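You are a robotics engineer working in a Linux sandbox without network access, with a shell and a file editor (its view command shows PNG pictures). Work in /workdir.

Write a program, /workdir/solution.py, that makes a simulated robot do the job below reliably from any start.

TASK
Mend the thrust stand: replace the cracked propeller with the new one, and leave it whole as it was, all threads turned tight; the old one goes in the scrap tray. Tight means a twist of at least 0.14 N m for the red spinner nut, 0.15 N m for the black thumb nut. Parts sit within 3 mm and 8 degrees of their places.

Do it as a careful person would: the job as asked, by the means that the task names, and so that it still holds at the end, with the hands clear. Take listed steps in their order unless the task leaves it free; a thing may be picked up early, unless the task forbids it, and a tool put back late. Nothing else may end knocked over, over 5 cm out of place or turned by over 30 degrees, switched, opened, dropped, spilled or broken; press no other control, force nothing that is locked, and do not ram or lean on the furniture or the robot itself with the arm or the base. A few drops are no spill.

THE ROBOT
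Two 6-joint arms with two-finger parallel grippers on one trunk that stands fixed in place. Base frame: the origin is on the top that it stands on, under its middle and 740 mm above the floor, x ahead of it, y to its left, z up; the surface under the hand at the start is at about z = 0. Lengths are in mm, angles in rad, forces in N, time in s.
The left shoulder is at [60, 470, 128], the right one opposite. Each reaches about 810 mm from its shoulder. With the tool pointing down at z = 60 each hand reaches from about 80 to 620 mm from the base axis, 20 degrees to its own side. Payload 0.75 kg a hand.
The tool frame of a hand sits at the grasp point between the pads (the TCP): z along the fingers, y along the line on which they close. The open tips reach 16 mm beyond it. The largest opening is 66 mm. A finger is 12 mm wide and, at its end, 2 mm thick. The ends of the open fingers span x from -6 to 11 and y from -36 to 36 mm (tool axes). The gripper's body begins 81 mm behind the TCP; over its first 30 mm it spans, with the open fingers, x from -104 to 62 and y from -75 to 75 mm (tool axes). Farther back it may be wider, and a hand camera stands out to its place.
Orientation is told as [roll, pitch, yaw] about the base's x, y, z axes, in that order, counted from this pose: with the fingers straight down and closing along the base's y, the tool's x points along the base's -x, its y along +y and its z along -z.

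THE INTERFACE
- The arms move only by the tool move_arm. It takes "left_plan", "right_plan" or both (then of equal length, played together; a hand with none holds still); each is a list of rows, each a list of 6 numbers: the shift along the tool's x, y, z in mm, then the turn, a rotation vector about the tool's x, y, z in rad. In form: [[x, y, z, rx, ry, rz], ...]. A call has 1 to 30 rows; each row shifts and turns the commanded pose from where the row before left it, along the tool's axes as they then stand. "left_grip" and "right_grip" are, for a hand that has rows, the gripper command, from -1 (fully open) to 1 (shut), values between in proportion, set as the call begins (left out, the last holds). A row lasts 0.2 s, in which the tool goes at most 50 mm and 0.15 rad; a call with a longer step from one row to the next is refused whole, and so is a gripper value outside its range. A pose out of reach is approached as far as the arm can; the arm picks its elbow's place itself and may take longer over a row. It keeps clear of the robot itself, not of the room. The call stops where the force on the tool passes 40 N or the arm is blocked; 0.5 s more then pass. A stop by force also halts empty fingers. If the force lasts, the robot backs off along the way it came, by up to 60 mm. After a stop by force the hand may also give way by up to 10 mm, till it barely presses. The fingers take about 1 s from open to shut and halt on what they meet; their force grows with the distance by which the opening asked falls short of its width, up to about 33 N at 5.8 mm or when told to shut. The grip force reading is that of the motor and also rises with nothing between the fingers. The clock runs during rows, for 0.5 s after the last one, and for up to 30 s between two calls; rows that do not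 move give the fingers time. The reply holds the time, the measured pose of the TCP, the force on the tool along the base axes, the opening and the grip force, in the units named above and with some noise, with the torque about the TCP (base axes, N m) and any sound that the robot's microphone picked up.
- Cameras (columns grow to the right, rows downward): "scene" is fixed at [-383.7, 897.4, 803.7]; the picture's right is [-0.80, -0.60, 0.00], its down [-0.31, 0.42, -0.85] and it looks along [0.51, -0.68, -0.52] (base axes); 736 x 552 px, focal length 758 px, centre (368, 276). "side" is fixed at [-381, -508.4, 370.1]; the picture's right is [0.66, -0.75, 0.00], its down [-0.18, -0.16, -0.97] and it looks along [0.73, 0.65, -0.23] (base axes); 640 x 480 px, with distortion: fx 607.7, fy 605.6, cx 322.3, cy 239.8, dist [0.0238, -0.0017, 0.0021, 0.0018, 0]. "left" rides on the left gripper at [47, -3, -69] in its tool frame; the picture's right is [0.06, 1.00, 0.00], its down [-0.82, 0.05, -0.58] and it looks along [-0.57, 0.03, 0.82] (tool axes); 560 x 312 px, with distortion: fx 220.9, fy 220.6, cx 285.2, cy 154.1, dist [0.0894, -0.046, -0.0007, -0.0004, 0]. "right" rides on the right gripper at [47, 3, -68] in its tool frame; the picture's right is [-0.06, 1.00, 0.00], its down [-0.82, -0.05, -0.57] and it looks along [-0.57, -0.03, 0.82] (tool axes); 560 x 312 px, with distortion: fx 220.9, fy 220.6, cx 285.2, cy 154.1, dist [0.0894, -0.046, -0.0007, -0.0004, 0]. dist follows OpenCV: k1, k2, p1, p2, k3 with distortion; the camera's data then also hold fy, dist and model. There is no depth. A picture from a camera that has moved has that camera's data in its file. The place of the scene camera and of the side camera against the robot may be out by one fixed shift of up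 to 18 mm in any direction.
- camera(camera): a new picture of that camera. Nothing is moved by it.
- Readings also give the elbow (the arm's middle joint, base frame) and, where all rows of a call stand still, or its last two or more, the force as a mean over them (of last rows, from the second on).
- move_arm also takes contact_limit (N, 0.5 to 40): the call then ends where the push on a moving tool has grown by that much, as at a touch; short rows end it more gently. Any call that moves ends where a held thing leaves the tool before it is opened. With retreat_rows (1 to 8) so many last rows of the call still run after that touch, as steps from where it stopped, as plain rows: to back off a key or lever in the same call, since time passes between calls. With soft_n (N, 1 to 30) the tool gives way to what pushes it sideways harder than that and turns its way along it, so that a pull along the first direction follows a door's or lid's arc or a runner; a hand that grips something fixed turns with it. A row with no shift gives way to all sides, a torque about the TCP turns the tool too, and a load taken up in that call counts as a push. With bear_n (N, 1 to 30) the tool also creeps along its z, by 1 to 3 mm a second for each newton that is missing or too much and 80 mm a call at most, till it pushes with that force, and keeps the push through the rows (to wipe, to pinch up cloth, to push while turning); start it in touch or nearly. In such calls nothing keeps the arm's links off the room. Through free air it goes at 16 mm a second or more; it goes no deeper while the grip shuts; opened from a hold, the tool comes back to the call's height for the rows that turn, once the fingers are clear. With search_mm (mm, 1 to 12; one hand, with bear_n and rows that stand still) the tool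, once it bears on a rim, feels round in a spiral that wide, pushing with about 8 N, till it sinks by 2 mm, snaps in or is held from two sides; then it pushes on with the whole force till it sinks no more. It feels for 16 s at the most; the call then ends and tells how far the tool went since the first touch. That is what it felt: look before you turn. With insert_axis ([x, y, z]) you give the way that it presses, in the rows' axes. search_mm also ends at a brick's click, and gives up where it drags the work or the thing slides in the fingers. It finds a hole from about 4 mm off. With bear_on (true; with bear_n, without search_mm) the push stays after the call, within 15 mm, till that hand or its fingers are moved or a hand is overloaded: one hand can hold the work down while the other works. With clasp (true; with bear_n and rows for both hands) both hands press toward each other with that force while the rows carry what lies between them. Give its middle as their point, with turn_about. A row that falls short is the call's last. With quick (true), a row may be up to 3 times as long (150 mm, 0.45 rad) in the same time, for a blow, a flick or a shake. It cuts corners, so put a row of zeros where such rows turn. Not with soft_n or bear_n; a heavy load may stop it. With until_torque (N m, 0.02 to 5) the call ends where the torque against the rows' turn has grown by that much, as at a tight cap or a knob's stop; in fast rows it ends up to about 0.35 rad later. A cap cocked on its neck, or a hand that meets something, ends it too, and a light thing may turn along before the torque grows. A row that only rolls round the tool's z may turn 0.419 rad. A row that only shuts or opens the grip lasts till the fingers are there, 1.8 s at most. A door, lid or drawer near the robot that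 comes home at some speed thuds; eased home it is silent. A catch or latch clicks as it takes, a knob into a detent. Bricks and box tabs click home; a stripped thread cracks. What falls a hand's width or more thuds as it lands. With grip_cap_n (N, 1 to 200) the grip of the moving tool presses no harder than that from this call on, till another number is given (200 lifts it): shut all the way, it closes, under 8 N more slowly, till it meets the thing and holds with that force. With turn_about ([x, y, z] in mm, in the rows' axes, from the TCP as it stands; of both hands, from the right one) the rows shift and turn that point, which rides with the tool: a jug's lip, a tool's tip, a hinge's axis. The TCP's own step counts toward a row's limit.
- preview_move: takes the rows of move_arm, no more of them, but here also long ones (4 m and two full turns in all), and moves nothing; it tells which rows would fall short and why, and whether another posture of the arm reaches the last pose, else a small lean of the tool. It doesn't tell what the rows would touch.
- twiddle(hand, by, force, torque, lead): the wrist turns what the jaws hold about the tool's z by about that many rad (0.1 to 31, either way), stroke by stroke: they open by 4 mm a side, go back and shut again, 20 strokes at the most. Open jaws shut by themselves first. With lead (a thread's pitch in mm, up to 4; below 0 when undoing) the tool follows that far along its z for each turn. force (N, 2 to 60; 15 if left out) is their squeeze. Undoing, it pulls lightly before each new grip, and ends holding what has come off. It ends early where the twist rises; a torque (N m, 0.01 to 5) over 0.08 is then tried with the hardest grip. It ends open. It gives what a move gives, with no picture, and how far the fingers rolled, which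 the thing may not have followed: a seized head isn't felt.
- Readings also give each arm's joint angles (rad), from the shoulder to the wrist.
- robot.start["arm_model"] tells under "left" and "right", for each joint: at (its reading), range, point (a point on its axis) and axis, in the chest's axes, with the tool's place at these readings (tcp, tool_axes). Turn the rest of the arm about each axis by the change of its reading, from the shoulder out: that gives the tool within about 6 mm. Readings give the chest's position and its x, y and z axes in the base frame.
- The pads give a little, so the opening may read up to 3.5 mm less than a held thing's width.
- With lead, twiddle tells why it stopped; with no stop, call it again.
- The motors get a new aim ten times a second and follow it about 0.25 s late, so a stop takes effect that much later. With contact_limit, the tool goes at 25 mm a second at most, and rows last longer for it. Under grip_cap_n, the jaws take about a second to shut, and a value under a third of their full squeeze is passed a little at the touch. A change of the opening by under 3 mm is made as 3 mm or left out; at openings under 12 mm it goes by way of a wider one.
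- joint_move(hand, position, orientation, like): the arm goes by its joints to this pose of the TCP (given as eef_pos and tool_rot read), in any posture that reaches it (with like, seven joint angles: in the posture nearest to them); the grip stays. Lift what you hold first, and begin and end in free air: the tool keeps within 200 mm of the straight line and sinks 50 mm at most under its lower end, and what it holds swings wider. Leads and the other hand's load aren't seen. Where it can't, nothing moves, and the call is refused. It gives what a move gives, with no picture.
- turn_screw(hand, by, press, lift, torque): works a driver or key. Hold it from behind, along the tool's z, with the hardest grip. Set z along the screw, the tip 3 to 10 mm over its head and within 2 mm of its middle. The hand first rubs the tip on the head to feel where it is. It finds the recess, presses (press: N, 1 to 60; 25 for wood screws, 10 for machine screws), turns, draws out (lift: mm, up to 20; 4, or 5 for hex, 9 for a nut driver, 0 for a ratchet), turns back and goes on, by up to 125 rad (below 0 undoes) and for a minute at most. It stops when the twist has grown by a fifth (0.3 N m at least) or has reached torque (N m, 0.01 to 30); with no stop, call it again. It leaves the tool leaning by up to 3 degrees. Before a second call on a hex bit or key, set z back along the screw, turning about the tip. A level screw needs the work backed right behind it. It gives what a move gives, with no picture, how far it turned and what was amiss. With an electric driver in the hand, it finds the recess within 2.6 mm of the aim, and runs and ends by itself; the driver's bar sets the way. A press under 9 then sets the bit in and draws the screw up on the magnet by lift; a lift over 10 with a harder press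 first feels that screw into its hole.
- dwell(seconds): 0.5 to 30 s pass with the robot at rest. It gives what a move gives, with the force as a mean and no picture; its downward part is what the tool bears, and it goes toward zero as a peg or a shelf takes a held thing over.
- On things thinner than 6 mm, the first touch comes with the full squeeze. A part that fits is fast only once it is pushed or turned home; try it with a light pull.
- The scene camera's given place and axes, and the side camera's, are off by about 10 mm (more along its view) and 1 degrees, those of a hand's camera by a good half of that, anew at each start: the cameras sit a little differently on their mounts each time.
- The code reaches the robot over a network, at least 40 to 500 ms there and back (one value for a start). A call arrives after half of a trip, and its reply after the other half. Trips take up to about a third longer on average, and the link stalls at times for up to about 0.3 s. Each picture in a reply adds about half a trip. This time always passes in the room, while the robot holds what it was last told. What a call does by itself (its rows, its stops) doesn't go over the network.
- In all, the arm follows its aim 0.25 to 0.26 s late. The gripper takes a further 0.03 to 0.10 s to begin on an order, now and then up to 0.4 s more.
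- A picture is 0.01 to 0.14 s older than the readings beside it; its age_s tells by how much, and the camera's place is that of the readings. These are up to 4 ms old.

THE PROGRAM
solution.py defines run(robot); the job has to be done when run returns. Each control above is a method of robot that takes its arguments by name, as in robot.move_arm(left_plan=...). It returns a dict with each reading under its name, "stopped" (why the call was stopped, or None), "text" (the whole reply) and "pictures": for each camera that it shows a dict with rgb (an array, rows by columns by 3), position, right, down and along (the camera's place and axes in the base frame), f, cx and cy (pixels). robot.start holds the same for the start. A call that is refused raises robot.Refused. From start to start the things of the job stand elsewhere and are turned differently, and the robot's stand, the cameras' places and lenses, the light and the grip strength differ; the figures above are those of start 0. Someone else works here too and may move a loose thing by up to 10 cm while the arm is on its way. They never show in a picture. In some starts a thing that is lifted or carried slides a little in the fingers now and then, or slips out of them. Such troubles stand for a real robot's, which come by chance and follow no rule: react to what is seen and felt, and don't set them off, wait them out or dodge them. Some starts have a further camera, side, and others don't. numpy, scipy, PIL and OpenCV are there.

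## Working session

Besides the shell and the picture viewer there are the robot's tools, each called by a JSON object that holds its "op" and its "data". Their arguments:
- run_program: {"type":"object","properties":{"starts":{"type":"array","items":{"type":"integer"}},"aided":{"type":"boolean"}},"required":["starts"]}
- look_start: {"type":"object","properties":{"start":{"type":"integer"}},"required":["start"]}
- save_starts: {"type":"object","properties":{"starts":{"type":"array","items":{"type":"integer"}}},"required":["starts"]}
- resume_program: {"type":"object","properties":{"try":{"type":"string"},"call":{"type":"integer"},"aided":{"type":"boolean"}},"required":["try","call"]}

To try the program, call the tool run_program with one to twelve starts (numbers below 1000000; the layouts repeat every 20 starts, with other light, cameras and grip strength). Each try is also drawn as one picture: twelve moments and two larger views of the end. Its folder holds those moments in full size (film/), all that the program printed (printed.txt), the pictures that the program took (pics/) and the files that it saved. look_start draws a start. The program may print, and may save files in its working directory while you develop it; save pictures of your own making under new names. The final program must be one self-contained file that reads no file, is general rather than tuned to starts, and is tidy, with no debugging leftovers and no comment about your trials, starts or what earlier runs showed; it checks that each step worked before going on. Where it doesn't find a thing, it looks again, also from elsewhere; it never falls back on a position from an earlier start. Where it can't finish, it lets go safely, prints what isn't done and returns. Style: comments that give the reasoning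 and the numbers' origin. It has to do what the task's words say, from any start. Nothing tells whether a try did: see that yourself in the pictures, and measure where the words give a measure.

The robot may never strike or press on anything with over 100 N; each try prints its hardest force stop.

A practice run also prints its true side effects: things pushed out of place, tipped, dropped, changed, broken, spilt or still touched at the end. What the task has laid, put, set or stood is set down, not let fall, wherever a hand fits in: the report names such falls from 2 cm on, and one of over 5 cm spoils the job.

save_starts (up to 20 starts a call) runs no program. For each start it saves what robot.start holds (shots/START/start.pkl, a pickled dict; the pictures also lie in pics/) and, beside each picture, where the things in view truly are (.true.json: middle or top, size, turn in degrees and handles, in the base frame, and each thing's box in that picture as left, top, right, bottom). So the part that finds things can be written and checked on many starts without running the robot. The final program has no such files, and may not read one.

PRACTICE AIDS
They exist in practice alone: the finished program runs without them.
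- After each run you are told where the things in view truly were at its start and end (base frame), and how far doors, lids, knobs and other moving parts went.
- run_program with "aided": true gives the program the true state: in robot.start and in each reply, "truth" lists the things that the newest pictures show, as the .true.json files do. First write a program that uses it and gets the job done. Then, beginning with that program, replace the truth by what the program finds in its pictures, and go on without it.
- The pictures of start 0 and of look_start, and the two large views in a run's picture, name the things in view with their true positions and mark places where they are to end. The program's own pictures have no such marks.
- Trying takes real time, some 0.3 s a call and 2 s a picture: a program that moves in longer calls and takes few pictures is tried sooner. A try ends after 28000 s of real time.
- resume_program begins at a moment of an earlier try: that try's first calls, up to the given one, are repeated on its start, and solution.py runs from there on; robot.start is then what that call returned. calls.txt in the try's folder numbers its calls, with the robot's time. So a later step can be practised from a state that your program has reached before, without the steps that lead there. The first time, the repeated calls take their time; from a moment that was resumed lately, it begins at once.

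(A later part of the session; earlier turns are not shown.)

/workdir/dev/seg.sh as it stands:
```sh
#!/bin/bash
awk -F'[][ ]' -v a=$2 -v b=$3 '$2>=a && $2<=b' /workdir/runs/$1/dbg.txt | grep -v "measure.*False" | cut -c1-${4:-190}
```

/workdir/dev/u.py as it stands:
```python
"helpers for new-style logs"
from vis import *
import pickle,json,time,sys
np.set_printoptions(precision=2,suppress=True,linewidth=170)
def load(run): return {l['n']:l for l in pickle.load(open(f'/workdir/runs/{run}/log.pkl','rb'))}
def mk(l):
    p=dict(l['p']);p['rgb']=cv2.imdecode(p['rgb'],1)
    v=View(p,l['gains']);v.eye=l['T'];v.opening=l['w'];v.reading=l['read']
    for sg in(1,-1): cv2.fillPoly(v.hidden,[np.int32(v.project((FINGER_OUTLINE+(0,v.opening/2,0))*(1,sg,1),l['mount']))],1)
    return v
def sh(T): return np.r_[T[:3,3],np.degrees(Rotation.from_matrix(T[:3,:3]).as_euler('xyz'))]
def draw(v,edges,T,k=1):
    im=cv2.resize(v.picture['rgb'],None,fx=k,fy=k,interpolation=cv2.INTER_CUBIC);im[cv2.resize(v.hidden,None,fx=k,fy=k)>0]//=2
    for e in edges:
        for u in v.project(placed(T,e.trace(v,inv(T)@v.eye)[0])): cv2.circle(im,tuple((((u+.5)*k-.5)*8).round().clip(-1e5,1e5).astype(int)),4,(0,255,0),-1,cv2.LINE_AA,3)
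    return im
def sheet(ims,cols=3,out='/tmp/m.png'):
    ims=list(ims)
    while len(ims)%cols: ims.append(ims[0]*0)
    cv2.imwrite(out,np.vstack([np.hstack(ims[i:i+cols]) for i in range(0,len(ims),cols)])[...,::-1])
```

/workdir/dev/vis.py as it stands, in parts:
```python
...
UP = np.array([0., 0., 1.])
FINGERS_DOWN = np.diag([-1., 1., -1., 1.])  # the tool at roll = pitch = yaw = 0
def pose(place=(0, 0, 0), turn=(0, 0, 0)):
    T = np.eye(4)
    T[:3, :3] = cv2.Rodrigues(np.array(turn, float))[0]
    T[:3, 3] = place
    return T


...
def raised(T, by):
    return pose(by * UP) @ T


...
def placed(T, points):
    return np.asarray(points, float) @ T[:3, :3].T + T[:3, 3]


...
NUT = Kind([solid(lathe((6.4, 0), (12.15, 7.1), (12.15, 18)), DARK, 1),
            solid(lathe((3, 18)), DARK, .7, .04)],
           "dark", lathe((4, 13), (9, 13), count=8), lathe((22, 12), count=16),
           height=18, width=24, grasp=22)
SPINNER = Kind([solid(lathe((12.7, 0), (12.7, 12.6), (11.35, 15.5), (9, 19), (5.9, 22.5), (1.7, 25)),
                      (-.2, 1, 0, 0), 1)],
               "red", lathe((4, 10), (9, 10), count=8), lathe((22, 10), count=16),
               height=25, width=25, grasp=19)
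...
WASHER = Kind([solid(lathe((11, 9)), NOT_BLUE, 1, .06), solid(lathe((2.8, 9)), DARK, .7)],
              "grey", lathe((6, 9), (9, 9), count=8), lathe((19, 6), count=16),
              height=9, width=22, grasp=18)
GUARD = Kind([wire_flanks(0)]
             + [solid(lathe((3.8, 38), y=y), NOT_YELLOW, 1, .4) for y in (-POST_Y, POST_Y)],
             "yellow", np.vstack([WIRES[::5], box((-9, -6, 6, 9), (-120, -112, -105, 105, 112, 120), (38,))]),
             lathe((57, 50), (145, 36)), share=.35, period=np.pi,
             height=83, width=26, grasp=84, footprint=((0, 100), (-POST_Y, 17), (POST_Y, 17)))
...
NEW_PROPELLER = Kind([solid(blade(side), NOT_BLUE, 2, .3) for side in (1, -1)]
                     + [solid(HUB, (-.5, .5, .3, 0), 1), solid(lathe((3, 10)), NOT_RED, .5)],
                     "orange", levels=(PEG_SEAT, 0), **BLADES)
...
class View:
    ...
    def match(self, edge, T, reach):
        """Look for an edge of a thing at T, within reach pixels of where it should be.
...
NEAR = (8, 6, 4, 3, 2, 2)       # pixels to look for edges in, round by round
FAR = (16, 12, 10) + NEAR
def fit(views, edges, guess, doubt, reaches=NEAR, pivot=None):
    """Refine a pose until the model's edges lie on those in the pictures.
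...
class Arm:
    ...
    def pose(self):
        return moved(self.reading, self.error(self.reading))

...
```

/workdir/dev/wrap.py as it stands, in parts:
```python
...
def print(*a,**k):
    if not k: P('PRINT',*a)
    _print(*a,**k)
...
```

{"op": "run_program", "data": {"starts": [60,62,63,65,66,67,69,70,71,77,80,83]}}

```text
start 60: the program ran to its end; ended at 1166 s after 754 calls; force stops 0; side effects: none; picture: runs/023_start60/film.png
truly, at the start (base frame, mm): new propeller middle [265.0, -225.0, 23.0], turned -86.0 degrees; propeller washer middle [265.0, 50.0, 65.0], turned -90.0 degrees; yellow wire guard middle [265.0, 50.0, 77.0], turned -90.0 degrees; red spinner nut middle [265.0, 50.0, 82.0], turned -90.0 degrees; black thumb nut middle [265.0, 162.0, 83.0], turned -90.0 degrees; black thumb nut middle [265.0, -62.0, 83.0], turned -90.0 degrees; cracked propeller middle [265.0, 50.0, 55.0], turned -90.0 degrees; scrap top [273.0, 321.0, 4.0], turned -82.0 degrees; thrust stand leaflet middle [496.0, 178.0, 133.0], turned -95.0 degrees; scrap tray middle [273.0, 321.0, 14.0], turned -82.0 degrees
truly, at the end (base frame, mm): new propeller middle [265.0, 50.0, 55.0], turned -90.0 degrees; propeller washer middle [265.0, 49.0, 65.0], turned -90.0 degrees; yellow wire guard middle [264.0, 50.0, 77.0], turned -90.0 degrees; red spinner nut middle [265.0, 50.0, 82.0], turned -4.0 degrees; black thumb nut middle [265.0, 162.0, 83.0], turned -30.0 degrees; black thumb nut middle [265.0, -62.0, 83.0], turned -154.0 degrees; cracked propeller middle [271.0, 313.0, 9.0], turned -83.0 degrees; scrap top [273.0, 321.0, 4.0], turned -82.0 degrees; scrap tray middle [273.0, 321.0, 14.0], turned -82.0 degrees; bench power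 supply middle [350.0, -470.0, 45.0], turned -90.0 degrees; thrust stand leaflet middle [496.0, 178.0, 133.0], turned -95.0 degrees
right thumb nut: it slipped out of the fingers
The propeller is replaced and all three nuts are tight.
end 754 1166.0 real 1987

start 62: the program ran to its end; ended at 1237 s after 738 calls; force stops 0; side effects: none; picture: runs/023_start62/film.png
truly, at the start (base frame, mm): new propeller middle [265.0, -325.0, 23.0], turned -86.0 degrees; propeller washer middle [265.0, -50.0, 65.0], turned -90.0 degrees; yellow wire guard middle [265.0, -50.0, 77.0], turned -90.0 degrees; red spinner nut middle [265.0, -50.0, 82.0], turned -90.0 degrees; black thumb nut middle [265.0, 62.0, 83.0], turned -90.0 degrees; black thumb nut middle [265.0, -162.0, 83.0], turned -90.0 degrees; cracked propeller middle [265.0, -50.0, 55.0], turned -90.0 degrees; scrap top [173.0, 258.0, 4.0], turned -70.0 degrees; scrap tray middle [173.0, 258.0, 14.0], turned -70.0 degrees; thrust stand leaflet middle [576.0, -44.0, 133.0], turned -103.0 degrees; bench power supply middle [350.0, -570.0, 45.0], turned -90.0 degrees
truly, at the end (base frame, mm): new propeller middle [265.0, -50.0, 55.0], turned -90.0 degrees; propeller washer middle [264.0, -50.0, 65.0], turned -89.0 degrees; yellow wire guard middle [264.0, -51.0, 77.0], turned -90.0 degrees; red spinner nut middle [265.0, -50.0, 82.0], turned -113.0 degrees; black thumb nut middle [265.0, 62.0, 83.0], turned -35.0 degrees; black thumb nut middle [265.0, -162.0, 83.0], turned -141.0 degrees; cracked propeller middle [178.0, 257.0, 9.0], turned -68.0 degrees; scrap top [173.0, 258.0, 4.0], turned -70.0 degrees; scrap tray middle [173.0, 258.0, 14.0], turned -70.0 degrees; bench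 power supply middle [350.0, -570.0, 45.0], turned -90.0 degrees
The propeller is replaced and all three nuts are tight.
end 738 1236.4 real 2106

start 63: the program ran to its end; ended at 1317 s after 749 calls; force stops 0; side effects: none; picture: runs/023_start63/film.png
truly, at the start (base frame, mm): new propeller middle [265.0, -225.0, 23.0], turned -86.0 degrees; propeller washer middle [265.0, 50.0, 65.0], turned -90.0 degrees; yellow wire guard middle [265.0, 50.0, 77.0], turned -90.0 degrees; red spinner nut middle [265.0, 50.0, 82.0], turned -90.0 degrees; black thumb nut middle [265.0, 162.0, 83.0], turned -90.0 degrees; black thumb nut middle [265.0, -62.0, 83.0], turned -90.0 degrees; cracked propeller middle [265.0, 50.0, 55.0], turned -90.0 degrees; scrap top [171.0, 278.0, 4.0], turned 39.0 degrees; scrap tray middle [171.0, 278.0, 14.0], turned 39.0 degrees; thrust stand leaflet middle [587.0, 156.0, 133.0], turned -96.0 degrees
truly, at the end (base frame, mm): new propeller middle [265.0, 50.0, 55.0], turned -90.0 degrees; propeller washer middle [265.0, 50.0, 65.0], turned -90.0 degrees; yellow wire guard middle [265.0, 51.0, 77.0], turned -90.0 degrees; red spinner nut middle [265.0, 50.0, 82.0], turned -2.0 degrees; black thumb nut middle [265.0, 162.0, 83.0], turned -36.0 degrees; black thumb nut middle [265.0, -62.0, 83.0], turned -139.0 degrees; cracked propeller middle [169.0, 277.0, 9.0], turned -142.0 degrees; scrap top [171.0, 278.0, 4.0], turned 39.0 degrees; scrap tray middle [171.0, 278.0, 14.0], turned 39.0 degrees; bench power supply middle [350.0, -470.0, 45.0], turned -90.0 degrees; thrust stand leaflet middle [587.0, 156.0, 133.0], turned -96.0 degrees
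right thumb nut: it is no longer where it was seen
The propeller is replaced and all three nuts are tight.
end 749 1316.4 real 2105

start 65: the program ran to its end; ended at 1333 s after 725 calls; force stops 0; side effects: none; picture: runs/023_start65/film.png
truly, at the start (base frame, mm): new propeller middle [265.0, -325.0, 23.0], turned -86.0 degrees; propeller washer middle [265.0, -50.0, 65.0], turned -90.0 degrees; yellow wire guard middle [265.0, -50.0, 77.0], turned -90.0 degrees; red spinner nut middle [265.0, -50.0, 82.0], turned -90.0 degrees; black thumb nut middle [265.0, 62.0, 83.0], turned -90.0 degrees; black thumb nut middle [265.0, -162.0, 83.0], turned -90.0 degrees; cracked propeller middle [265.0, -50.0, 55.0], turned -90.0 degrees; scrap top [318.0, 227.0, 4.0], turned -67.0 degrees; scrap tray middle [318.0, 227.0, 14.0], turned -67.0 degrees; thrust stand leaflet middle [586.0, -52.0, 133.0], turned -88.0 degrees
truly, at the end (base frame, mm): new propeller middle [265.0, -50.0, 55.0], turned -90.0 degrees; propeller washer middle [265.0, -51.0, 65.0], turned -90.0 degrees; yellow wire guard middle [265.0, -49.0, 77.0], turned -90.0 degrees; red spinner nut middle [265.0, -50.0, 82.0], turned -114.0 degrees; black thumb nut middle [265.0, 62.0, 83.0], turned -29.0 degrees; black thumb nut middle [265.0, -162.0, 83.0], turned -140.0 degrees; cracked propeller middle [318.0, 220.0, 9.0], turned -68.0 degrees; scrap top [318.0, 227.0, 4.0], turned -67.0 degrees; scrap tray middle [318.0, 227.0, 14.0], turned -67.0 degrees; bench power supply middle [350.0, -570.0, 45.0], turned -90.0 degrees
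The propeller is replaced and all three nuts are tight.
end 725 1332.4 real 2123

start 66: the program ran to its end; ended at 1180 s after 739 calls; force stops 0; side effects: none; picture: runs/023_start66/film.png
truly, at the start (base frame, mm): new propeller middle [265.0, -375.0, 23.0], turned -86.0 degrees; propeller washer middle [265.0, -100.0, 65.0], turned -90.0 degrees; yellow wire guard middle [265.0, -100.0, 77.0], turned -90.0 degrees; red spinner nut middle [265.0, -100.0, 82.0], turned -90.0 degrees; black thumb nut middle [265.0, 12.0, 83.0], turned -90.0 degrees; black thumb nut middle [265.0, -212.0, 83.0], turned -90.0 degrees; cracked propeller middle [265.0, -100.0, 55.0], turned -90.0 degrees; scrap top [346.0, 206.0, 4.0], turned -123.0 degrees; scrap tray middle [346.0, 206.0, 14.0], turned -123.0 degrees; bench power supply middle [350.0, -620.0, 45.0], turned -90.0 degrees
truly, at the end (base frame, mm): new propeller middle [265.0, -100.0, 55.0], turned -90.0 degrees; propeller washer middle [265.0, -100.0, 65.0], turned -90.0 degrees; yellow wire guard middle [265.0, -100.0, 77.0], turned -90.0 degrees; red spinner nut middle [265.0, -100.0, 82.0], turned -113.0 degrees; black thumb nut middle [265.0, 12.0, 83.0], turned -41.0 degrees; black thumb nut middle [265.0, -212.0, 83.0], turned -140.0 degrees; cracked propeller middle [343.0, 198.0, 9.0], turned -124.0 degrees; scrap top [346.0, 206.0, 4.0], turned -123.0 degrees; scrap tray middle [346.0, 206.0, 14.0], turned -123.0 degrees; bench power supply middle [350.0, -620.0, 45.0], turned -90.0 degrees
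The propeller is replaced and all three nuts are tight.
end 739 1179.5 real 1967

start 67: the program ran to its end; ended at 1236 s after 758 calls; force stops 0; side effects: none; picture: runs/023_start67/film.png
truly, at the start (base frame, mm): new propeller middle [265.0, -375.0, 23.0], turned -86.0 degrees; propeller washer middle [265.0, -100.0, 65.0], turned -90.0 degrees; yellow wire guard middle [265.0, -100.0, 77.0], turned -90.0 degrees; red spinner nut middle [265.0, -100.0, 82.0], turned -90.0 degrees; black thumb nut middle [265.0, 12.0, 83.0], turned -90.0 degrees; black thumb nut middle [265.0, -212.0, 83.0], turned -90.0 degrees; cracked propeller middle [265.0, -100.0, 55.0], turned -90.0 degrees; scrap top [350.0, 184.0, 4.0], turned -90.0 degrees; scrap tray middle [350.0, 184.0, 14.0], turned -90.0 degrees; thrust stand leaflet middle [598.0, -234.0, 133.0], turned -91.0 degrees
truly, at the end (base frame, mm): new propeller middle [265.0, -100.0, 55.0], turned -90.0 degrees; propeller washer middle [265.0, -100.0, 65.0], turned -89.0 degrees; yellow wire guard middle [265.0, -100.0, 77.0], turned -90.0 degrees; red spinner nut middle [265.0, -100.0, 82.0], turned -114.0 degrees; black thumb nut middle [265.0, 12.0, 83.0], turned -33.0 degrees; black thumb nut middle [265.0, -212.0, 83.0], turned -142.0 degrees; cracked propeller middle [349.0, 178.0, 9.0], turned -90.0 degrees; scrap top [350.0, 184.0, 4.0], turned -90.0 degrees; scrap tray middle [350.0, 184.0, 14.0], turned -90.0 degrees; bench power supply middle [350.0, -620.0, 45.0], turned -90.0 degrees; thrust stand leaflet middle [598.0, -234.0, 133.0], turned -91.0 degrees
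The propeller is replaced and all three nuts are tight.
end 758 1235.7 real 2030

start 69: the program ran to its end; ended at 1328 s after 750 calls; force stops 0; side effects: none; picture: runs/023_start69/film.png
truly, at the start (base frame, mm): new propeller middle [265.0, -325.0, 23.0], turned -86.0 degrees; propeller washer middle [265.0, -50.0, 65.0], turned -90.0 degrees; yellow wire guard middle [265.0, -50.0, 77.0], turned -90.0 degrees; red spinner nut middle [265.0, -50.0, 82.0], turned -90.0 degrees; black thumb nut middle [265.0, 62.0, 83.0], turned -90.0 degrees; black thumb nut middle [265.0, -162.0, 83.0], turned -90.0 degrees; cracked propeller middle [265.0, -50.0, 55.0], turned -90.0 degrees; scrap top [322.0, 232.0, 4.0], turned -94.0 degrees; thrust stand leaflet middle [531.0, -115.0, 133.0], turned -99.0 degrees; scrap tray middle [322.0, 232.0, 14.0], turned -94.0 degrees; bench power supply middle [350.0, -570.0, 45.0], turned -90.0 degrees
truly, at the end (base frame, mm): new propeller middle [265.0, -50.0, 55.0], turned -90.0 degrees; propeller washer middle [265.0, -50.0, 65.0], turned -89.0 degrees; yellow wire guard middle [264.0, -50.0, 77.0], turned -90.0 degrees; red spinner nut middle [265.0, -50.0, 82.0], turned -115.0 degrees; black thumb nut middle [265.0, 62.0, 83.0], turned -36.0 degrees; black thumb nut middle [265.0, -162.0, 83.0], turned -141.0 degrees; cracked propeller middle [323.0, 214.0, 9.0], turned -94.0 degrees; scrap top [322.0, 232.0, 4.0], turned -94.0 degrees; scrap tray middle [322.0, 232.0, 14.0], turned -94.0 degrees; bench power supply middle [350.0, -570.0, 45.0], turned -90.0 degrees; thrust stand leaflet middle [531.0, -115.0, 133.0], turned -99.0 degrees
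The propeller is replaced and all three nuts are tight.
end 750 1328.3 real 2133

start 70: the program ran to its end; ended at 1347 s after 744 calls; force stops 0; side effects: none; picture: runs/023_start70/film.png
truly, at the start (base frame, mm): new propeller middle [265.0, -325.0, 23.0], turned -86.0 degrees; propeller washer middle [265.0, -50.0, 65.0], turned -90.0 degrees; yellow wire guard middle [265.0, -50.0, 77.0], turned -90.0 degrees; red spinner nut middle [265.0, -50.0, 82.0], turned -90.0 degrees; black thumb nut middle [265.0, 62.0, 83.0], turned -90.0 degrees; black thumb nut middle [265.0, -162.0, 83.0], turned -90.0 degrees; cracked propeller middle [265.0, -50.0, 55.0], turned -90.0 degrees; scrap top [175.0, 241.0, 4.0], turned -93.0 degrees; thrust stand leaflet middle [532.0, -143.0, 133.0], turned -102.0 degrees; scrap tray middle [175.0, 241.0, 14.0], turned -93.0 degrees; bench power supply middle [350.0, -570.0, 45.0], turned -90.0 degrees
truly, at the end (base frame, mm): new propeller middle [265.0, -50.0, 55.0], turned -90.0 degrees; propeller washer middle [264.0, -50.0, 65.0], turned -99.0 degrees; yellow wire guard middle [264.0, -51.0, 77.0], turned -90.0 degrees; red spinner nut middle [265.0, -50.0, 82.0], turned -116.0 degrees; black thumb nut middle [265.0, 62.0, 83.0], turned -27.0 degrees; black thumb nut middle [265.0, -162.0, 83.0], turned -142.0 degrees; cracked propeller middle [174.0, 238.0, 9.0], turned -94.0 degrees; scrap top [175.0, 241.0, 4.0], turned -93.0 degrees; scrap tray middle [175.0, 241.0, 14.0], turned -93.0 degrees; bench power supply middle [350.0, -570.0, 45.0], turned -90.0 degrees; thrust stand leaflet middle [532.0, -143.0, 133.0], turned -102.0 degrees
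washer: it is no longer where it was seen
The propeller is replaced and all three nuts are tight.
end 744 1346.4 real 2172

start 71: the program ran to its end; ended at 1111 s after 750 calls; force stops 0; side effects: none; picture: runs/023_start71/film.png
truly, at the start (base frame, mm): new propeller middle [265.0, -325.0, 23.0], turned -86.0 degrees; propeller washer middle [265.0, -50.0, 65.0], turned -90.0 degrees; yellow wire guard middle [265.0, -50.0, 77.0], turned -90.0 degrees; red spinner nut middle [265.0, -50.0, 82.0], turned -90.0 degrees; black thumb nut middle [265.0, 62.0, 83.0], turned -90.0 degrees; black thumb nut middle [265.0, -162.0, 83.0], turned -90.0 degrees; cracked propeller middle [265.0, -50.0, 55.0], turned -90.0 degrees; scrap top [168.0, 239.0, 4.0], turned -65.0 degrees; thrust stand leaflet middle [540.0, -35.0, 133.0], turned -102.0 degrees; scrap tray middle [168.0, 239.0, 14.0], turned -65.0 degrees
truly, at the end (base frame, mm): new propeller middle [265.0, -50.0, 55.0], turned -87.0 degrees; propeller washer middle [265.0, -50.0, 65.0], turned -86.0 degrees; yellow wire guard middle [264.0, -50.0, 77.0], turned -90.0 degrees; red spinner nut middle [265.0, -50.0, 82.0], turned -116.0 degrees; black thumb nut middle [265.0, 62.0, 83.0], turned -32.0 degrees; black thumb nut middle [265.0, -162.0, 83.0], turned -140.0 degrees; cracked propeller middle [169.0, 239.0, 9.0], turned -64.0 degrees; scrap top [168.0, 239.0, 4.0], turned -65.0 degrees; scrap tray middle [168.0, 239.0, 14.0], turned -65.0 degrees; bench power supply middle [350.0, -570.0, 45.0], turned -90.0 degrees
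guard: it slipped out of the fingers
The propeller is replaced and all three nuts are tight.
end 750 1110.5 real 1890

start 77: the program ran to its end; ended at 1343 s after 751 calls; force stops 0; side effects: none; picture: runs/023_start77/film.png
truly, at the start (base frame, mm): new propeller middle [315.0, -325.0, 23.0], turned -86.0 degrees; propeller washer middle [315.0, -50.0, 65.0], turned -90.0 degrees; yellow wire guard middle [315.0, -50.0, 77.0], turned -90.0 degrees; red spinner nut middle [315.0, -50.0, 82.0], turned -90.0 degrees; black thumb nut middle [315.0, 62.0, 83.0], turned -90.0 degrees; black thumb nut middle [315.0, -162.0, 83.0], turned -90.0 degrees; cracked propeller middle [315.0, -50.0, 55.0], turned -90.0 degrees; scrap top [439.0, 240.0, 4.0], turned -112.0 degrees; thrust stand leaflet middle [574.0, -154.0, 133.0], turned -96.0 degrees; scrap tray middle [439.0, 240.0, 14.0], turned -112.0 degrees
truly, at the end (base frame, mm): new propeller middle [315.0, -50.0, 55.0], turned -89.0 degrees; propeller washer middle [316.0, -50.0, 65.0], turned -89.0 degrees; yellow wire guard middle [314.0, -49.0, 77.0], turned -90.0 degrees; red spinner nut middle [315.0, -50.0, 82.0], turned -114.0 degrees; black thumb nut middle [315.0, 62.0, 83.0], turned -42.0 degrees; black thumb nut middle [315.0, -162.0, 83.0], turned -140.0 degrees; cracked propeller middle [442.0, 235.0, 9.0], turned -102.0 degrees; scrap top [439.0, 240.0, 4.0], turned -112.0 degrees; scrap tray middle [439.0, 240.0, 14.0], turned -112.0 degrees; bench power supply middle [400.0, -570.0, 45.0], turned -90.0 degrees; thrust stand leaflet middle [574.0, -154.0, 133.0], turned -96.0 degrees
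The propeller is replaced and all three nuts are tight.
end 751 1342.5 real 2234

start 80: the program ran to its end; ended at 1280 s after 741 calls; force stops 0; side effects: none; picture: runs/023_start80/film.png
truly, at the start (base frame, mm): new propeller middle [265.0, -225.0, 23.0], turned -86.0 degrees; propeller washer middle [265.0, 50.0, 65.0], turned -90.0 degrees; yellow wire guard middle [265.0, 50.0, 77.0], turned -90.0 degrees; red spinner nut middle [265.0, 50.0, 82.0], turned -90.0 degrees; black thumb nut middle [265.0, 162.0, 83.0], turned -90.0 degrees; black thumb nut middle [265.0, -62.0, 83.0], turned -90.0 degrees; cracked propeller middle [265.0, 50.0, 55.0], turned -90.0 degrees; scrap top [273.0, 321.0, 4.0], turned -82.0 degrees; thrust stand leaflet middle [496.0, 178.0, 133.0], turned -95.0 degrees; scrap tray middle [273.0, 321.0, 14.0], turned -82.0 degrees
truly, at the end (base frame, mm): new propeller middle [265.0, 50.0, 55.0], turned -90.0 degrees; propeller washer middle [265.0, 51.0, 65.0], turned -90.0 degrees; yellow wire guard middle [265.0, 49.0, 77.0], turned -90.0 degrees; red spinner nut middle [265.0, 50.0, 82.0], turned 12.0 degrees; black thumb nut middle [265.0, 162.0, 83.0], turned -32.0 degrees; black thumb nut middle [265.0, -62.0, 83.0], turned -156.0 degrees; cracked propeller middle [272.0, 309.0, 9.0], turned -82.0 degrees; scrap top [273.0, 321.0, 4.0], turned -82.0 degrees; scrap tray middle [273.0, 321.0, 14.0], turned -82.0 degrees; bench power supply middle [350.0, -470.0, 45.0], turned -90.0 degrees; thrust stand leaflet middle [496.0, 178.0, 133.0], turned -95.0 degrees
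The propeller is replaced and all three nuts are tight.
end 741 1280.3 real 2141

start 83: the program ran to its end; ended at 1258 s after 747 calls; force stops 0; side effects: none; picture: runs/023_start83/film.png
truly, at the start (base frame, mm): new propeller middle [265.0, -225.0, 23.0], turned -86.0 degrees; propeller washer middle [265.0, 50.0, 65.0], turned -90.0 degrees; yellow wire guard middle [265.0, 50.0, 77.0], turned -90.0 degrees; red spinner nut middle [265.0, 50.0, 82.0], turned -90.0 degrees; black thumb nut middle [265.0, 162.0, 83.0], turned -90.0 degrees; black thumb nut middle [265.0, -62.0, 83.0], turned -90.0 degrees; cracked propeller middle [265.0, 50.0, 55.0], turned -90.0 degrees; scrap top [171.0, 278.0, 4.0], turned 39.0 degrees; thrust stand leaflet middle [587.0, 156.0, 133.0], turned -96.0 degrees; scrap tray middle [171.0, 278.0, 14.0], turned 39.0 degrees
truly, at the end (base frame, mm): new propeller middle [264.0, 50.0, 55.0], turned -91.0 degrees; propeller washer middle [265.0, 50.0, 65.0], turned -90.0 degrees; yellow wire guard middle [265.0, 51.0, 77.0], turned -90.0 degrees; red spinner nut middle [265.0, 50.0, 82.0], turned -2.0 degrees; black thumb nut middle [265.0, 162.0, 83.0], turned -35.0 degrees; black thumb nut middle [265.0, -62.0, 83.0], turned -151.0 degrees; cracked propeller middle [169.0, 271.0, 9.0], turned -140.0 degrees; scrap top [171.0, 278.0, 4.0], turned 39.0 degrees; scrap tray middle [171.0, 278.0, 14.0], turned 39.0 degrees; bench power supply middle [350.0, -470.0, 45.0], turned -90.0 degrees; thrust stand leaflet middle [587.0, 156.0, 133.0], turned -96.0 degrees
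The propeller is replaced and all three nuts are tight.
end 747 1257.4 real 2155
```

```bash
cd /workdir; ls runs | tail -3; ls -la solution.py dev/src; cd runs; grep -E "ENTER.*False|SLIDE False|confirm.*False" 023_*/dbg.txt | cut -c1-130; for s in 60 71; do echo == $s; grep -B5 -A14 "PRINT.*slipped" 023_start$s/dbg.txt | cut -c1-150; done
```

```text
023_start77
023_start80
023_start83
-rw-r--r-- 1 agent agent 65404 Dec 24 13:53 solution.py

dev/src:
total 76
drwxr-xr-x 2 agent agent  4096 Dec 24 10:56 .
drwxr-xr-x 5 agent agent  4096 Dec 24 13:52 ..
-rw-r--r-- 1 agent agent  2743 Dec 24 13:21 a_head.py
-rw-r--r-- 1 agent agent  8827 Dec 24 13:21 b_shapes.py
-rw-r--r-- 1 agent agent  7650 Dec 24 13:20 c_vision.py
-rw-r--r-- 1 agent agent 10876 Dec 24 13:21 d_arm.py
-rw-r--r-- 1 agent agent 29307 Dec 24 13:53 e_job.py
023_start62/dbg.txt:[539 901] ENTER guard False [-0.8  1.  52.3  0.4  0.1  0.4]
023_start63/dbg.txt:[656 1147]    confirm right thumb nut False 
023_start65/dbg.txt:[353 664]    confirm cracked propeller False 
023_start67/dbg.txt:[559 904] SLIDE False
023_start69/dbg.txt:[427 760] ENTER washer False [-1.2  1.5 78.2  0.7 -0.3 -0.1]
023_start70/dbg.txt:[402 739]    confirm washer False 
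023_start77/dbg.txt:[353 650]    confirm cracked propeller False 
023_start77/dbg.txt:[660 1174] ENTER right thumb nut False [  -0.5 -110.8   87.4    0.6   -0.4    0.1]
023_start77/dbg.txt:[667 1184] ENTER right thumb nut False [   0.2 -110.5   87.3    0.6   -0.4    0.1]
023_start77/dbg.txt:[674 1194] ENTER right thumb nut False [  -1.2 -110.5   87.2    0.5   -0.6   -0.1]
023_start80/dbg.txt:[369 649]    confirm cracked propeller False 
023_start83/dbg.txt:[423 718] ENTER washer False [ 0.2 -1.9 77.6 -0.6 -0.3  0. ]
023_start83/dbg.txt:[675 1125] ENTER right thumb nut False [   0.3 -109.8   88.1    0.7   -0.4   -0.2]
== 60
[102 166] == park right thumb nut
[102 166] spot right thumb nut [ 160. -100.]
[103 167]       go r [ 262.9  -61.1  153.     0.    -0.6 -126.5] e [ 0.4 -0.2  0.8] [-0.1 -0.1  0.1] F [-0.1, -0.2, -0.6] w 21.4 
[105 173]       go r [ 160.9 -100.   153.     0.    -0.2   -0. ] e [-0.2 -0.4  2. ] [ 0.2 -0.4  0.3] F [0.5, 2.8, -0.4] w 21.4 
[107 175]    !! ['stopped in row 6 (right hand): the held thing left the tool; the commanded pose is now the measured one'] stopped in row 6 (right ha
[107 175] PRINT right thumb nut: it slipped out of the fingers
[109 180]       go r [ 160.2 -100.4  153.     0.3   -0.4    0.1] e [-0.8 -1.6 -3.2] [-0.4  0.3  0.3] F [-0.8, 0.0, -1.3] w 40.0 
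[109 180] == pick_up right thumb nut
[110 181]       go r [ 139.4 -100.1  123.     0.     0.     0. ] e [1.3 3.  0.6] [ 0.2 -0.2  0.1] F [0.6, 0.1, 1.6] w 66.0 
[111 181]    measure [159.2 -98.1  -0.4  -0.    0.    0.1] hits 122 share 0.98
[111 181]    measure [234.  -29.    1.    0.    0.    0.1] hits 20 share 0.27
[111 181]    measure [ 248.6 -180.    -0.9   -0.    -0.     0.1] hits 22 share 0.16
[111 181]    measure [159.2 -88.9   0.1   0.   -0.    0.1] hits 14 share 0.11
[111 181] found right thumb nut [159.2 -98.1  -0.4   0.    0.    0.1] 
[112 182]       go r [159.2 -98.1  81.6   0.    0.    0. ] e [ 1.  -1.2 -0.7] [ 0.3 -0.1 -0.1] F [-0.3, 0.6, 1.2] w 39.1 
[113 184]       go r [159.2 -98.1  53.6   0.    0.    0. ] e [-0.5 -0.4  0.5] [ 0.3 -0.1 -0. ] F [0.0, 0.0, 2.2] w 39.1 
[114 184]    measure [159.1 -98.7   0.9   0.    0.    0.1] hits 117 share 0.94
[114 184]    confirm right thumb nut True 
[115 186]       go r [159.1 -98.7  36.9   0.    0.    0. ] e [-0.5  0.5  0. ] [-0.2  0.1 -0.1] F [-0.1, -0.1, 1.4] w 39.1 
[116 186]    measure [159.  -98.6   1.    0.    0.    0.1] hits 113 share 0.91
== 71
[535 790]       go r [  69.9 -213.9   83.9    0.     0.    -0.3] e [0.1 0.8 0. ] [ 0.1 -0.  -0.1] F [0.3, 0.7, 1.7] w 40.6 
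[536 792]    closed guard 25.2 32.6 [ 0.1  0.  84.  -0.2  0.1  0.3] 
[537 793]       go r [  69.8 -213.9   90.6   -0.2   -0.1    0. ] e [-0.1 -2.6 -2.6] [-0.6  0.  -0.1] F [-0.9, 0.7, -3.4] w 25.2 
[538 794]       go r [  69.8 -213.9   97.2   -0.2   -0.1    0. ] e [-0.  -1.4  0.6] [ 0.  -0.   0.1] F [-0.1, -0.2, -1.8] w 25.5 
[539 796]    !! ['stopped in row 3 (right hand): the held thing left the tool; the commanded pose is now the measured one'] stopped in row 3 (right ha
[539 796] PRINT guard: it slipped out of the fingers
[541 799]       go r [  69.5 -213.9  129.    -0.    -0.3    0.1] e [-0.3 -1.2 -1.2] [-0.4 -0.   0.1] F [-0.1, -0.5, -0.9] w 39.9 
[541 799] == pick_up guard
[542 800]       go r [  50.  -213.9  188.     0.     0.     0. ] e [ 0.2 -0.9 -0.6] [-0.  -0.1 -0.1] F [0.4, 0.8, -1.2] w 66.1 
[543 800]    measure [  70.2 -207.9    0.     0.3   -0.1    0.4] hits 600 share 0.63
[543 800]    measure [  70.2 -207.9    0.     0.4   -0.1    0.4] hits 601 share 0.64
[543 800]    measure [  53.8 -291.2    0.2    0.    -0.    66.4] hits 49 share 0.06
[543 800]    measure [  52.8 -189.8    1.7    0.    -0.1  -51.1] hits 67 share 0.08
[543 800] found guard [  70.2 -207.9    0.     0.     0.     0.4] 
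[544 803]       go r [  70.2 -207.9  144.     0.     0.     0.4] e [-0.7  1.5  1.8] [ 0.4 -0.   0.1] F [-0.2, 0.9, 1.3] w 40.9 
[545 804]       go r [  70.2 -207.9  116.     0.     0.     0.4] e [0.4 0.4 0.4] [-0.   0.   0.1] F [-0.2, 0.4, 2.1] w 40.9 
[546 804]    measure [  69.7 -208.2   -0.2    0.3   -0.1    0.5] hits 477 share 0.66
[546 804]    confirm guard True 
[547 806]       go r [  69.7 -208.2   97.8    0.     0.     0.5] e [ 0.1  1.  -0. ] [ 0.   0.  -0.1] F [0.7, 1.0, 1.2] w 40.9 
[548 806]    measure [  69.7 -208.4   -0.     0.3   -0.     0.6] hits 431 share 0.65
```

```bash
cd /workdir/runs; for d in 023_*; do echo -n "$d"; awk '/== screw_on/{p=1;printf " | %s:",$5;n=0} /####/{p=0} p&&/ turn /{if($6>.135) n=1; if(n) printf " %s",$6}' $d/dbg.txt | sed 's/ 0\./ ./g'; echo; done
```

```text
023_start60 | spinner: .14 .04 .06 .08 .05 .06 .10 .08 .06 .09 .03 .05 .07 .08 .07 .06 .06 .05 .20 .15 .49 .30 | left: .15 .32 .25 | right: .22 .21 .46 .50
023_start62 | spinner: .26 .29 | left: .15 .33 .19 .21 .44 | right: .25 .31
023_start63 | spinner: .22 .10 .46 .27 | left: .29 .32 | right: .23 .33
023_start65 | spinner: .21 .21 .42 .78 | left: .15 .29 .20 .31 | right: .25 .34
023_start66 | spinner: .32 .06 .09 .30 | left: .14 .30 .09 .15 .35 | right: .31 .19 .25
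023_start67 | spinner: .26 .26 | left: .20 .27 .05 .28 | right: .26 .28
023_start69 | spinner: .28 .26 | left: .33 .23 .19 .42 | right: .33 .26
023_start70 | spinner: .27 .26 | left: .14 .28 .16 .26 | right: .35 .20 .14 .35
023_start71 | spinner: .23 .06 .56 .41 | left: .14 .35 .32 | right: .24 .33
023_start77 | spinner: .15 .22 .33 .44 | left: .17 .26 .19 .25 | right: .25 .12 .26
023_start80 | spinner: .14 .44 .48 | left: .28 .18 .10 .36 | right: .18 .21 .44 .56
023_start83 | spinner: | spinner: .19 .14 .49 .40 | left: .31 .23 .12 .18 .42 | right: .17 .21 .43 .47
```

```bash
cd /workdir/dev; export OMP_NUM_THREADS=1 OPENBLAS_NUM_THREADS=1; cat > sl.py <<'E'
import re,glob,sys,numpy as np
off=[]
for d in sorted(sum((glob.glob(f'../runs/{p}*/dbg.txt') for p in sys.argv[1:]),[])):
    prev=None;mode=''
    for l in open(d):
        if '== ' in l: mode=l.split()[3]
        m=re.match(r'\[(\d+) \d+\]\s+(hold|closed) (.*?) \[(.*?)\](?: hits \d+ share (\S+))?',l)
        if m:
            v=np.array([float(x) for x in m[4].split()])
            if m[2]=='hold':
                dv=v-prev[1];dv[3:]=(dv[3:]+180)%360-180
                lim=1.2 if prev[0]=='hold' else 3.2
                if abs(dv[:3]).max()>lim or abs(dv[3:]).max()>2*lim: print(d[8:19],m[1],mode,m[3],prev[0],prev[1].tolist(),'->',v.tolist(),m[5])
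                if mode=='put_on' and 'nut' in m[3]: off.append((np.hypot(*v[:2]),np.hypot(*v[3:5])))
            prev=(m[2],v)
print(np.percentile(off,[50,90,100],axis=0))
E
python sl.py 022 023; bash seg.sh 023_start67 550 572 | cut -c1-160 | grep -vE "fix|standfit"; bash seg.sh 023_start77 342 356 | cut -c1-160
```

```text
022_start40 519 screw_on spinner nut hold [-1.1, 0.1, 17.9, -0.2, 0.4, 0.0] -> [-4.1, 0.6, 17.5, -0.2, 0.6, 0.0] 0.93
022_start40 608 put_on guard hold [-0.1, 2.6, 83.5, -2.2, -0.3, 0.1] -> [-0.2, -0.5, 83.0, 0.4, -0.4, -0.0] 0.55
022_start40 611 put_on guard hold [-0.2, -0.5, 83.0, 0.4, -0.4, -0.0] -> [0.4, -2.3, 83.2, 1.8, 0.2, 0.1] 0.53
023_start60 378 scrap cracked propeller closed [2.4, 0.0, 21.0, -24.0, 0.3, -89.4] -> [4.0, -0.0, 22.2, -26.8, -2.8, -98.1] 0.38
023_start62 343 scrap cracked propeller closed [4.0, 0.0, 20.1, -23.9, -0.2, -89.8] -> [5.2, -0.0, 19.6, -25.2, -3.5, -98.7] 0.43
023_start67 559 put_on guard hold [0.2, -0.4, 83.7, 0.2, 0.8, -0.5] -> [-1.7, -5.4, 83.6, 4.2, -0.8, 0.2] 0.54
023_start67 561 put_on guard hold [-1.7, -5.4, 83.6, 4.2, -0.8, 0.2] -> [-2.3, -4.0, 83.5, 3.1, -1.4, 0.4] 0.56
023_start69 553 put_on guard hold [0.3, -0.2, 84.1, 0.1, 0.4, -0.1] -> [0.4, -0.3, 90.8, 0.1, 0.4, -0.6] 0.66
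023_start71 395 put_on new propeller hold [-0.5, -0.1, 17.4, 0.7, 0.3, 90.0] -> [-0.3, -0.3, 17.2, 0.6, 0.4, 87.0] 0.30
[[0.5        0.38027756]
 [1.1045361  0.80806531]
 [1.70293864 1.31529464]]
[551 896]       go r [262.1 -93.1 150.1   0.3  -0.7   0.1] e [ 2.   1.3 -1.4] [-0.3  0.3 -0.1] F [1.4, 2.9, -2.1] w 25.1 
[552 896]    hold guard [ 0.2 -0.4 83.7  0.2  0.8 -0.5] hits 269 share 0.55 world [ 1.1  1.1 64.8 -0.2  0.3 -0.1] 
[553 897]       go r [262.1 -93.1 145.2   0.2  -0.8   0.1] e [ 1.2  0.2 -1.9] [-0.   0.1 -0. ] F [1.9, 3.8, -2.1] w 25.1 
[554 898]       go r [262.1 -93.1 141.2   0.2  -0.8   0.1] e [0.6 0.  0. ] [ 0.2  0.1 -0.1] F [1.8, 3.5, -2.1] w 25.1 
[555 900]       go r [262.1 -93.1 137.7   0.2  -0.8   0.1] e [-1.5 -0.2 -0.9] [-0.  -0.2 -0.2] F [1.8, 2.2, 3.2] w 25.3 
[556 901]       go r [262.1 -93.1 133.2   0.2  -0.8   0.1] e [-1.6 -0.2  2. ] [ 0.2 -0.3  0.1] F [1.2, 2.8, 3.7] w 25.3 
[557 902]       go r [262.1 -93.1 128.2   0.2  -0.8   0.1] e [-1.4  0.6  4.9] [ 0.4 -0.3  0.1] F [0.1, 1.4, 4.5] w 25.4 
[557 902] ENTER guard True [-1.4  1.2 49.4  0.4 -0.3  0.1]
[558 904]       go r [262.5 -93.1 123.7   0.2  -0.8   0.1] e [-1.7  1.1  6.8] [ 0.4 -0.3  0.2] F [-0.5, 1.2, 6.5] w 25.6 
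[559 904]    hold guard [-1.7 -5.4 83.6  4.2 -0.8  0.2] hits 278 share 0.54 world [ 0.5 -2.7 46.7 -3.7 -1.8 -0.4] 
[559 904] SLIDE False
[560 906]       go r [262.5 -94.  150.3   4.2   0.8   0.8] e [-2.7  0.5  0.1] [-0.3  0.1  0.3] F [-1.2, 0.6, -3.9] w 25.4 
[561 906]    hold guard [-2.3 -4.  83.5  3.1 -1.4  0.4] hits 286 share 0.56 world [-3.3  2.1 66.   0.9 -0.4  0.1] 
[562 908]       go r [262.6 -93.7 145.2   3.1   1.3   1.1] e [-1.1 -1.5 -0.2] [-0.1 -0.2  0.1] F [-2.3, -2.6, -2.4] w 25.4 
[563 909]       go r [262.6 -93.7 141.2   3.1   1.3   1.1] e [-0.9 -0.1  0.8] [ 0.3 -0.1  0.3] F [0.2, 0.4, -0.3] w 25.4 
[564 911]       go r [262.6 -93.7 137.7   3.1   1.3   1.1] e [-0.1  0.4 -0.1] [ 0.   0.3 -0. ] F [0.8, -0.7, -0.8] w 25.4 
[565 912]       go r [262.6 -93.7 133.2   3.1   1.3   1.1] e [0.1 0.5 0.3] [ 0.1  0.1 -0.1] F [0.3, 0.3, 0.2] w 25.4 
[566 913]       go r [262.6 -93.7 128.2   3.1   1.3   1.1] e [0.1 0.3 0.1] [ 0.2  0.  -0. ] F [-0.1, 0.1, -1.0] w 25.4 
[566 913] ENTER guard True [-0.3  0.5 44.6  0.2  0.  -0. ]
[567 915]       go r [263.  -93.7 123.7   3.1   1.3   1.1] e [ 0.8  0.1 -0.4] [ 0.2 -0.1 -0. ] F [0.5, -0.5, -1.4] w 25.4 
[568 915]    hold guard [-2.3 -3.9 83.6  3.  -1.4  0.6] hits 282 share 0.56 world [ 0.6  1.2 39.7  0.3 -0.1 -0.2] 
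[569 916]       go r [263.1 -93.7 119.7   3.    1.4   1.3] e [0.4 0.3 0.4] [-0.1  0.  -0.2] F [0.5, -2.2, 2.9] w 25.4 
[570 918]       go r [263.1 -93.7 116.7   3.    1.4   1.3] e [0.4 0.3 3.4] [-0.1  0.  -0.2] F [-1.4, -2.1, 7.7] w 25.4 
[571 918]    hold guard [-2.4 -3.8 83.6  3.  -1.5  0.5] hits 275 share 0.54 world [ 0.5  0.4 36.2 -0.1 -0.  -0.1] 
[571 918] SLIDE True
[572 919]       go r [263.5 -93.4 121.1   2.9   1.4   1.1] e [-0.8 -0.8 -0.5] [-0.3  0.1  0. ] F [0.3, 0.7, -2.8] w 25.4 
[342 634]    measure [437.5 238.4  -2.4  -0.3  -0.  -22.7] hits 95 share 0.87
[342 634]    confirm scrap tray True 
[343 637]       go l [ 438.7  241.3   50.1    0.   -24.2 -112.7] e [ 0.9 -1.4  1.2] [-0.6 -0.1  0. ] F [1.3, -0.7, 0.9] w 16.6 
[344 637]    hold cracked propeller [  5.6   0.   20.  -24.2   0.  -90. ] hits 48 share 0.28 world [128.2 281.6  31.2  -0.5  -0.3 -22.9] 
[345 639]       go l [ 438.7  241.3   38.1    0.   -24.2 -112.7] e [ 1.3 -1.3  0.3] [-0.1 -0.  -0.4] F [0.9, -0.4, 1.1] w 16.6 
[346 641]       go l [ 438.7  241.3   30.1    0.   -24.2 -112.7] e [-0.2 -2.1  0. ] [-0.4  0.1 -0. ] F [0.2, -0.4, 1.7] w 16.6 
[347 642]       go l [ 438.7  241.3   26.1    0.   -24.2 -112.7] e [-0.1 -0.1 -1.3] [ 0.2  0.3 -0.4] F [-0.4, 0.9, 0.2] w 16.6 
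[348 644]       go l [ 438.7  241.3   23.1    0.   -24.2 -112.7] e [ 0.8 -0.9  0.7] [-0.1 -0.2  0.2] F [3.8, -1.3, -0.6] w 16.6 
[349 645]       go l [ 438.7  241.3   20.6    0.   -24.2 -112.7] e [ 1.2 -1.3  3.1] [-0.1 -0.3  0.2] F [1.2, 0.6, 8.6] w 16.6 
[350 646]       go l [ 439.9  240.    24.7    0.4  -24.2 -112.6] e [-0.7  0.2 -0.6] [0.  0.3 0.4] F [0.6, -0.7, -2.3] w 16.6 
[352 650]       go l [ 439.4  240.1   60.2    0.2  -24.3 -112.2] e [-1.2  0.9 -2.4] [0.3 0.5 0.3] F [-0.2, -0.3, -1.9] w 32.6 
[353 650]    measure [440.9 238.3  -0.5  -0.   -0.3 -14.2] hits 46 share 0.24
[353 650]    measure [441.4 238.8   0.8  -0.1  -0.3 -13. ] hits 42 share 0.23
[353 650]    confirm cracked propeller False 
[354 652]       go l [ 438.2  241.   121.5   -0.4  -24.2 -111.6] e [-0.8  0.2 -1. ] [ 0.  -0.1 -0.2] F [-0.2, 0.5, -1.7] w 32.6 
[355 658]       go l [311.5 237.1 115.    0.    0.    0. ] e [ 2.  -0.3  2.3] [ 0.1 -0.9  0.2] F [1.0, -0.3, 1.1] w 65.6 
[356 658]    measure [438.3 237.2   3.    0.1  -0.  -12.9] hits 145 share 0.60
[356 658]    measure [437.4 236.9   3.9   0.   -0.  -12.9] hits 141 share 0.58
[356 658]    measure [442.  260.3   3.5  -0.   -0.  -13.7] hits 48 share 0.19
[356 658]    measure [409.1 129.7   3.4   0.   -0.  -21.9] hits 28 share 0.35
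[356 658]    measure [441.4 237.2   0.1   0.1  -0.  -13. ] hits 144 share 0.59
[356 658]    measure [440.3 237.    1.    0.1  -0.  -13. ] hits 144 share 0.59
[356 658]    measure [445.7 260.7  -0.3  -0.   -0.  -13.7] hits 49 share 0.20
[356 658]    measure [412.9 161.5  -0.2  -0.   -0.  -24.6] hits 34 share 0.26
[356 658] found cracked propeller [438.3 237.2   3.    0.    0.  -12.9] 
[356 658] ######## step 6 new propeller
[356 658] == pick_up new propeller
```

```bash
cd /workdir/dev; export OMP_NUM_THREADS=1 OPENBLAS_NUM_THREADS=1; cat > t4.py <<'E'
from u import *
import glob,collections
K={'thumb':NUT,'spinner':SPINNER,'washer':WASHER,'guard':GUARD,'new':NEW_PROPELLER}
def cur(v,kind,tool,h):
    doubt=np.array([2,2,1,.03,.03,.1 if kind.period else 1e-4])
    for r,w in((NEAR,1),(FAR,3)):
        f=fit([v],kind.edges,tool@h,w*doubt,r,placed(tool,12*UP))
        if f.share>.3: return inv(tool)@f.pose
    return h
def new(v,kind,tool,h):
    doubt=np.array([2,2,1,.03,.03,.1 if kind.period else 1e-4])
    def one(T): return fit([v],kind.edges,T,doubt,NEAR,placed(tool,12*UP))
    fs=[one(raised(tool@h,-d)) for d in(0,4,8)]
    f=max(fs,key=lambda f:f.hits*(1.15 if f is fs[0] else 1))
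    return inv(tool)@f.pose if f.share>.25 else h
R=collections.defaultdict(list)
for d in sorted(glob.glob('../runs/023*/log.pkl'))+['../runs/021_start27/log.pkl']:
    run=d.split('/')[2];L=load(run);last=None
    for l in open(d.replace('log.pkl','dbg.txt')):
        if ' hold ' in l: last=l
        if 'ENTER' not in l: continue
        n=int(last[1:].split()[0]);p=[float(x) for x in last.split('[')[2].split(']')[0].split()]
        h=pose(p[:3],Rotation.from_euler('xyz',p[3:],degrees=True).as_rotvec())@FINGERS_DOWN
        k=[k for k in K if k in L[n]['load']][0];v=mk(L[n]);tool=v.eye@inv(L[n]['mount'])
        for s in(0,2,4,7,10):
            for nm,f in(('cur',cur),('new',new)):
                e=(f(v,K[k],tool,pose((0,0,-s))@h)-h)[:3,3];R[k,nm,s].append((norm(e[:2]),abs(e[2])))
for k in K:
    for nm in('cur','new'): print(k[:6].ljust(6),nm,*['| s%d xy %.1f/%.1f z %.1f/%.1f'%(s,*np.percentile(R[k,nm,s],[50,100],axis=0).T.ravel()) for s in(0,2,4,7,10)])
E
timeout 560 python t4.py
```

```text
thumb  cur | s0 xy 0.0/0.2 z 0.0/0.5 | s2 xy 0.6/0.8 z 1.0/1.5 | s4 xy 1.4/1.7 z 3.1/3.4 | s7 xy 0.7/2.9 z 0.8/6.6 | s10 xy 1.4/6.4 z 5.8/10.0
thumb  new | s0 xy 0.0/1.3 z 0.0/3.0 | s2 xy 0.6/0.8 z 1.0/2.1 | s4 xy 0.0/1.3 z 0.0/3.0 | s7 xy 0.3/0.5 z 0.4/1.6 | s10 xy 0.6/0.8 z 1.0/1.5
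spinne cur | s0 xy 0.1/0.2 z 0.2/0.3 | s2 xy 0.6/0.8 z 1.0/1.2 | s4 xy 1.8/2.6 z 2.8/3.5 | s7 xy 0.6/1.6 z 1.4/7.2 | s10 xy 0.7/7.4 z 8.0/10.1
spinne new | s0 xy 0.1/0.2 z 0.2/0.3 | s2 xy 0.6/0.8 z 1.0/1.2 | s4 xy 0.1/0.2 z 0.2/0.3 | s7 xy 0.1/0.2 z 0.2/0.4 | s10 xy 0.6/0.8 z 1.0/1.2
washer cur | s0 xy 0.1/0.1 z 0.0/0.1 | s2 xy 1.2/1.4 z 1.7/1.8 | s4 xy 2.6/2.7 z 3.4/3.6 | s7 xy 4.3/4.8 z 5.1/7.0 | s10 xy 5.8/6.4 z 8.0/10.0
washer new | s0 xy 0.1/2.6 z 0.0/3.6 | s2 xy 1.3/3.8 z 1.7/5.3 | s4 xy 2.6/2.8 z 3.4/3.6 | s7 xy 0.7/0.8 z 0.9/1.0 | s10 xy 1.3/1.4 z 1.7/1.8
guard  cur | s0 xy 0.0/0.1 z 0.0/0.1 | s2 xy 0.0/0.2 z 0.1/0.1 | s4 xy 0.1/0.2 z 0.2/0.3 | s7 xy 0.0/0.1 z 0.0/0.1 | s10 xy 0.0/0.1 z 0.0/10.0
guard  new | s0 xy 0.0/0.1 z 0.0/0.1 | s2 xy 0.0/0.2 z 0.1/0.1 | s4 xy 0.1/0.2 z 0.2/0.3 | s7 xy 0.0/0.1 z 0.1/0.1 | s10 xy 0.0/0.2 z 0.1/0.1
new    cur | s0 xy 0.1/0.2 z 0.1/0.2 | s2 xy 1.0/1.2 z 1.3/1.6 | s4 xy 2.0/2.1 z 2.8/3.0 | s7 xy 1.6/4.0 z 2.2/6.0 | s10 xy 3.3/4.3 z 5.4/6.8
new    new | s0 xy 0.1/0.2 z 0.1/0.2 | s2 xy 1.0/1.2 z 1.3/1.6 | s4 xy 0.1/2.1 z 0.1/3.0 | s7 xy 0.4/0.6 z 0.6/0.9 | s10 xy 1.0/1.2 z 1.4/1.6
```

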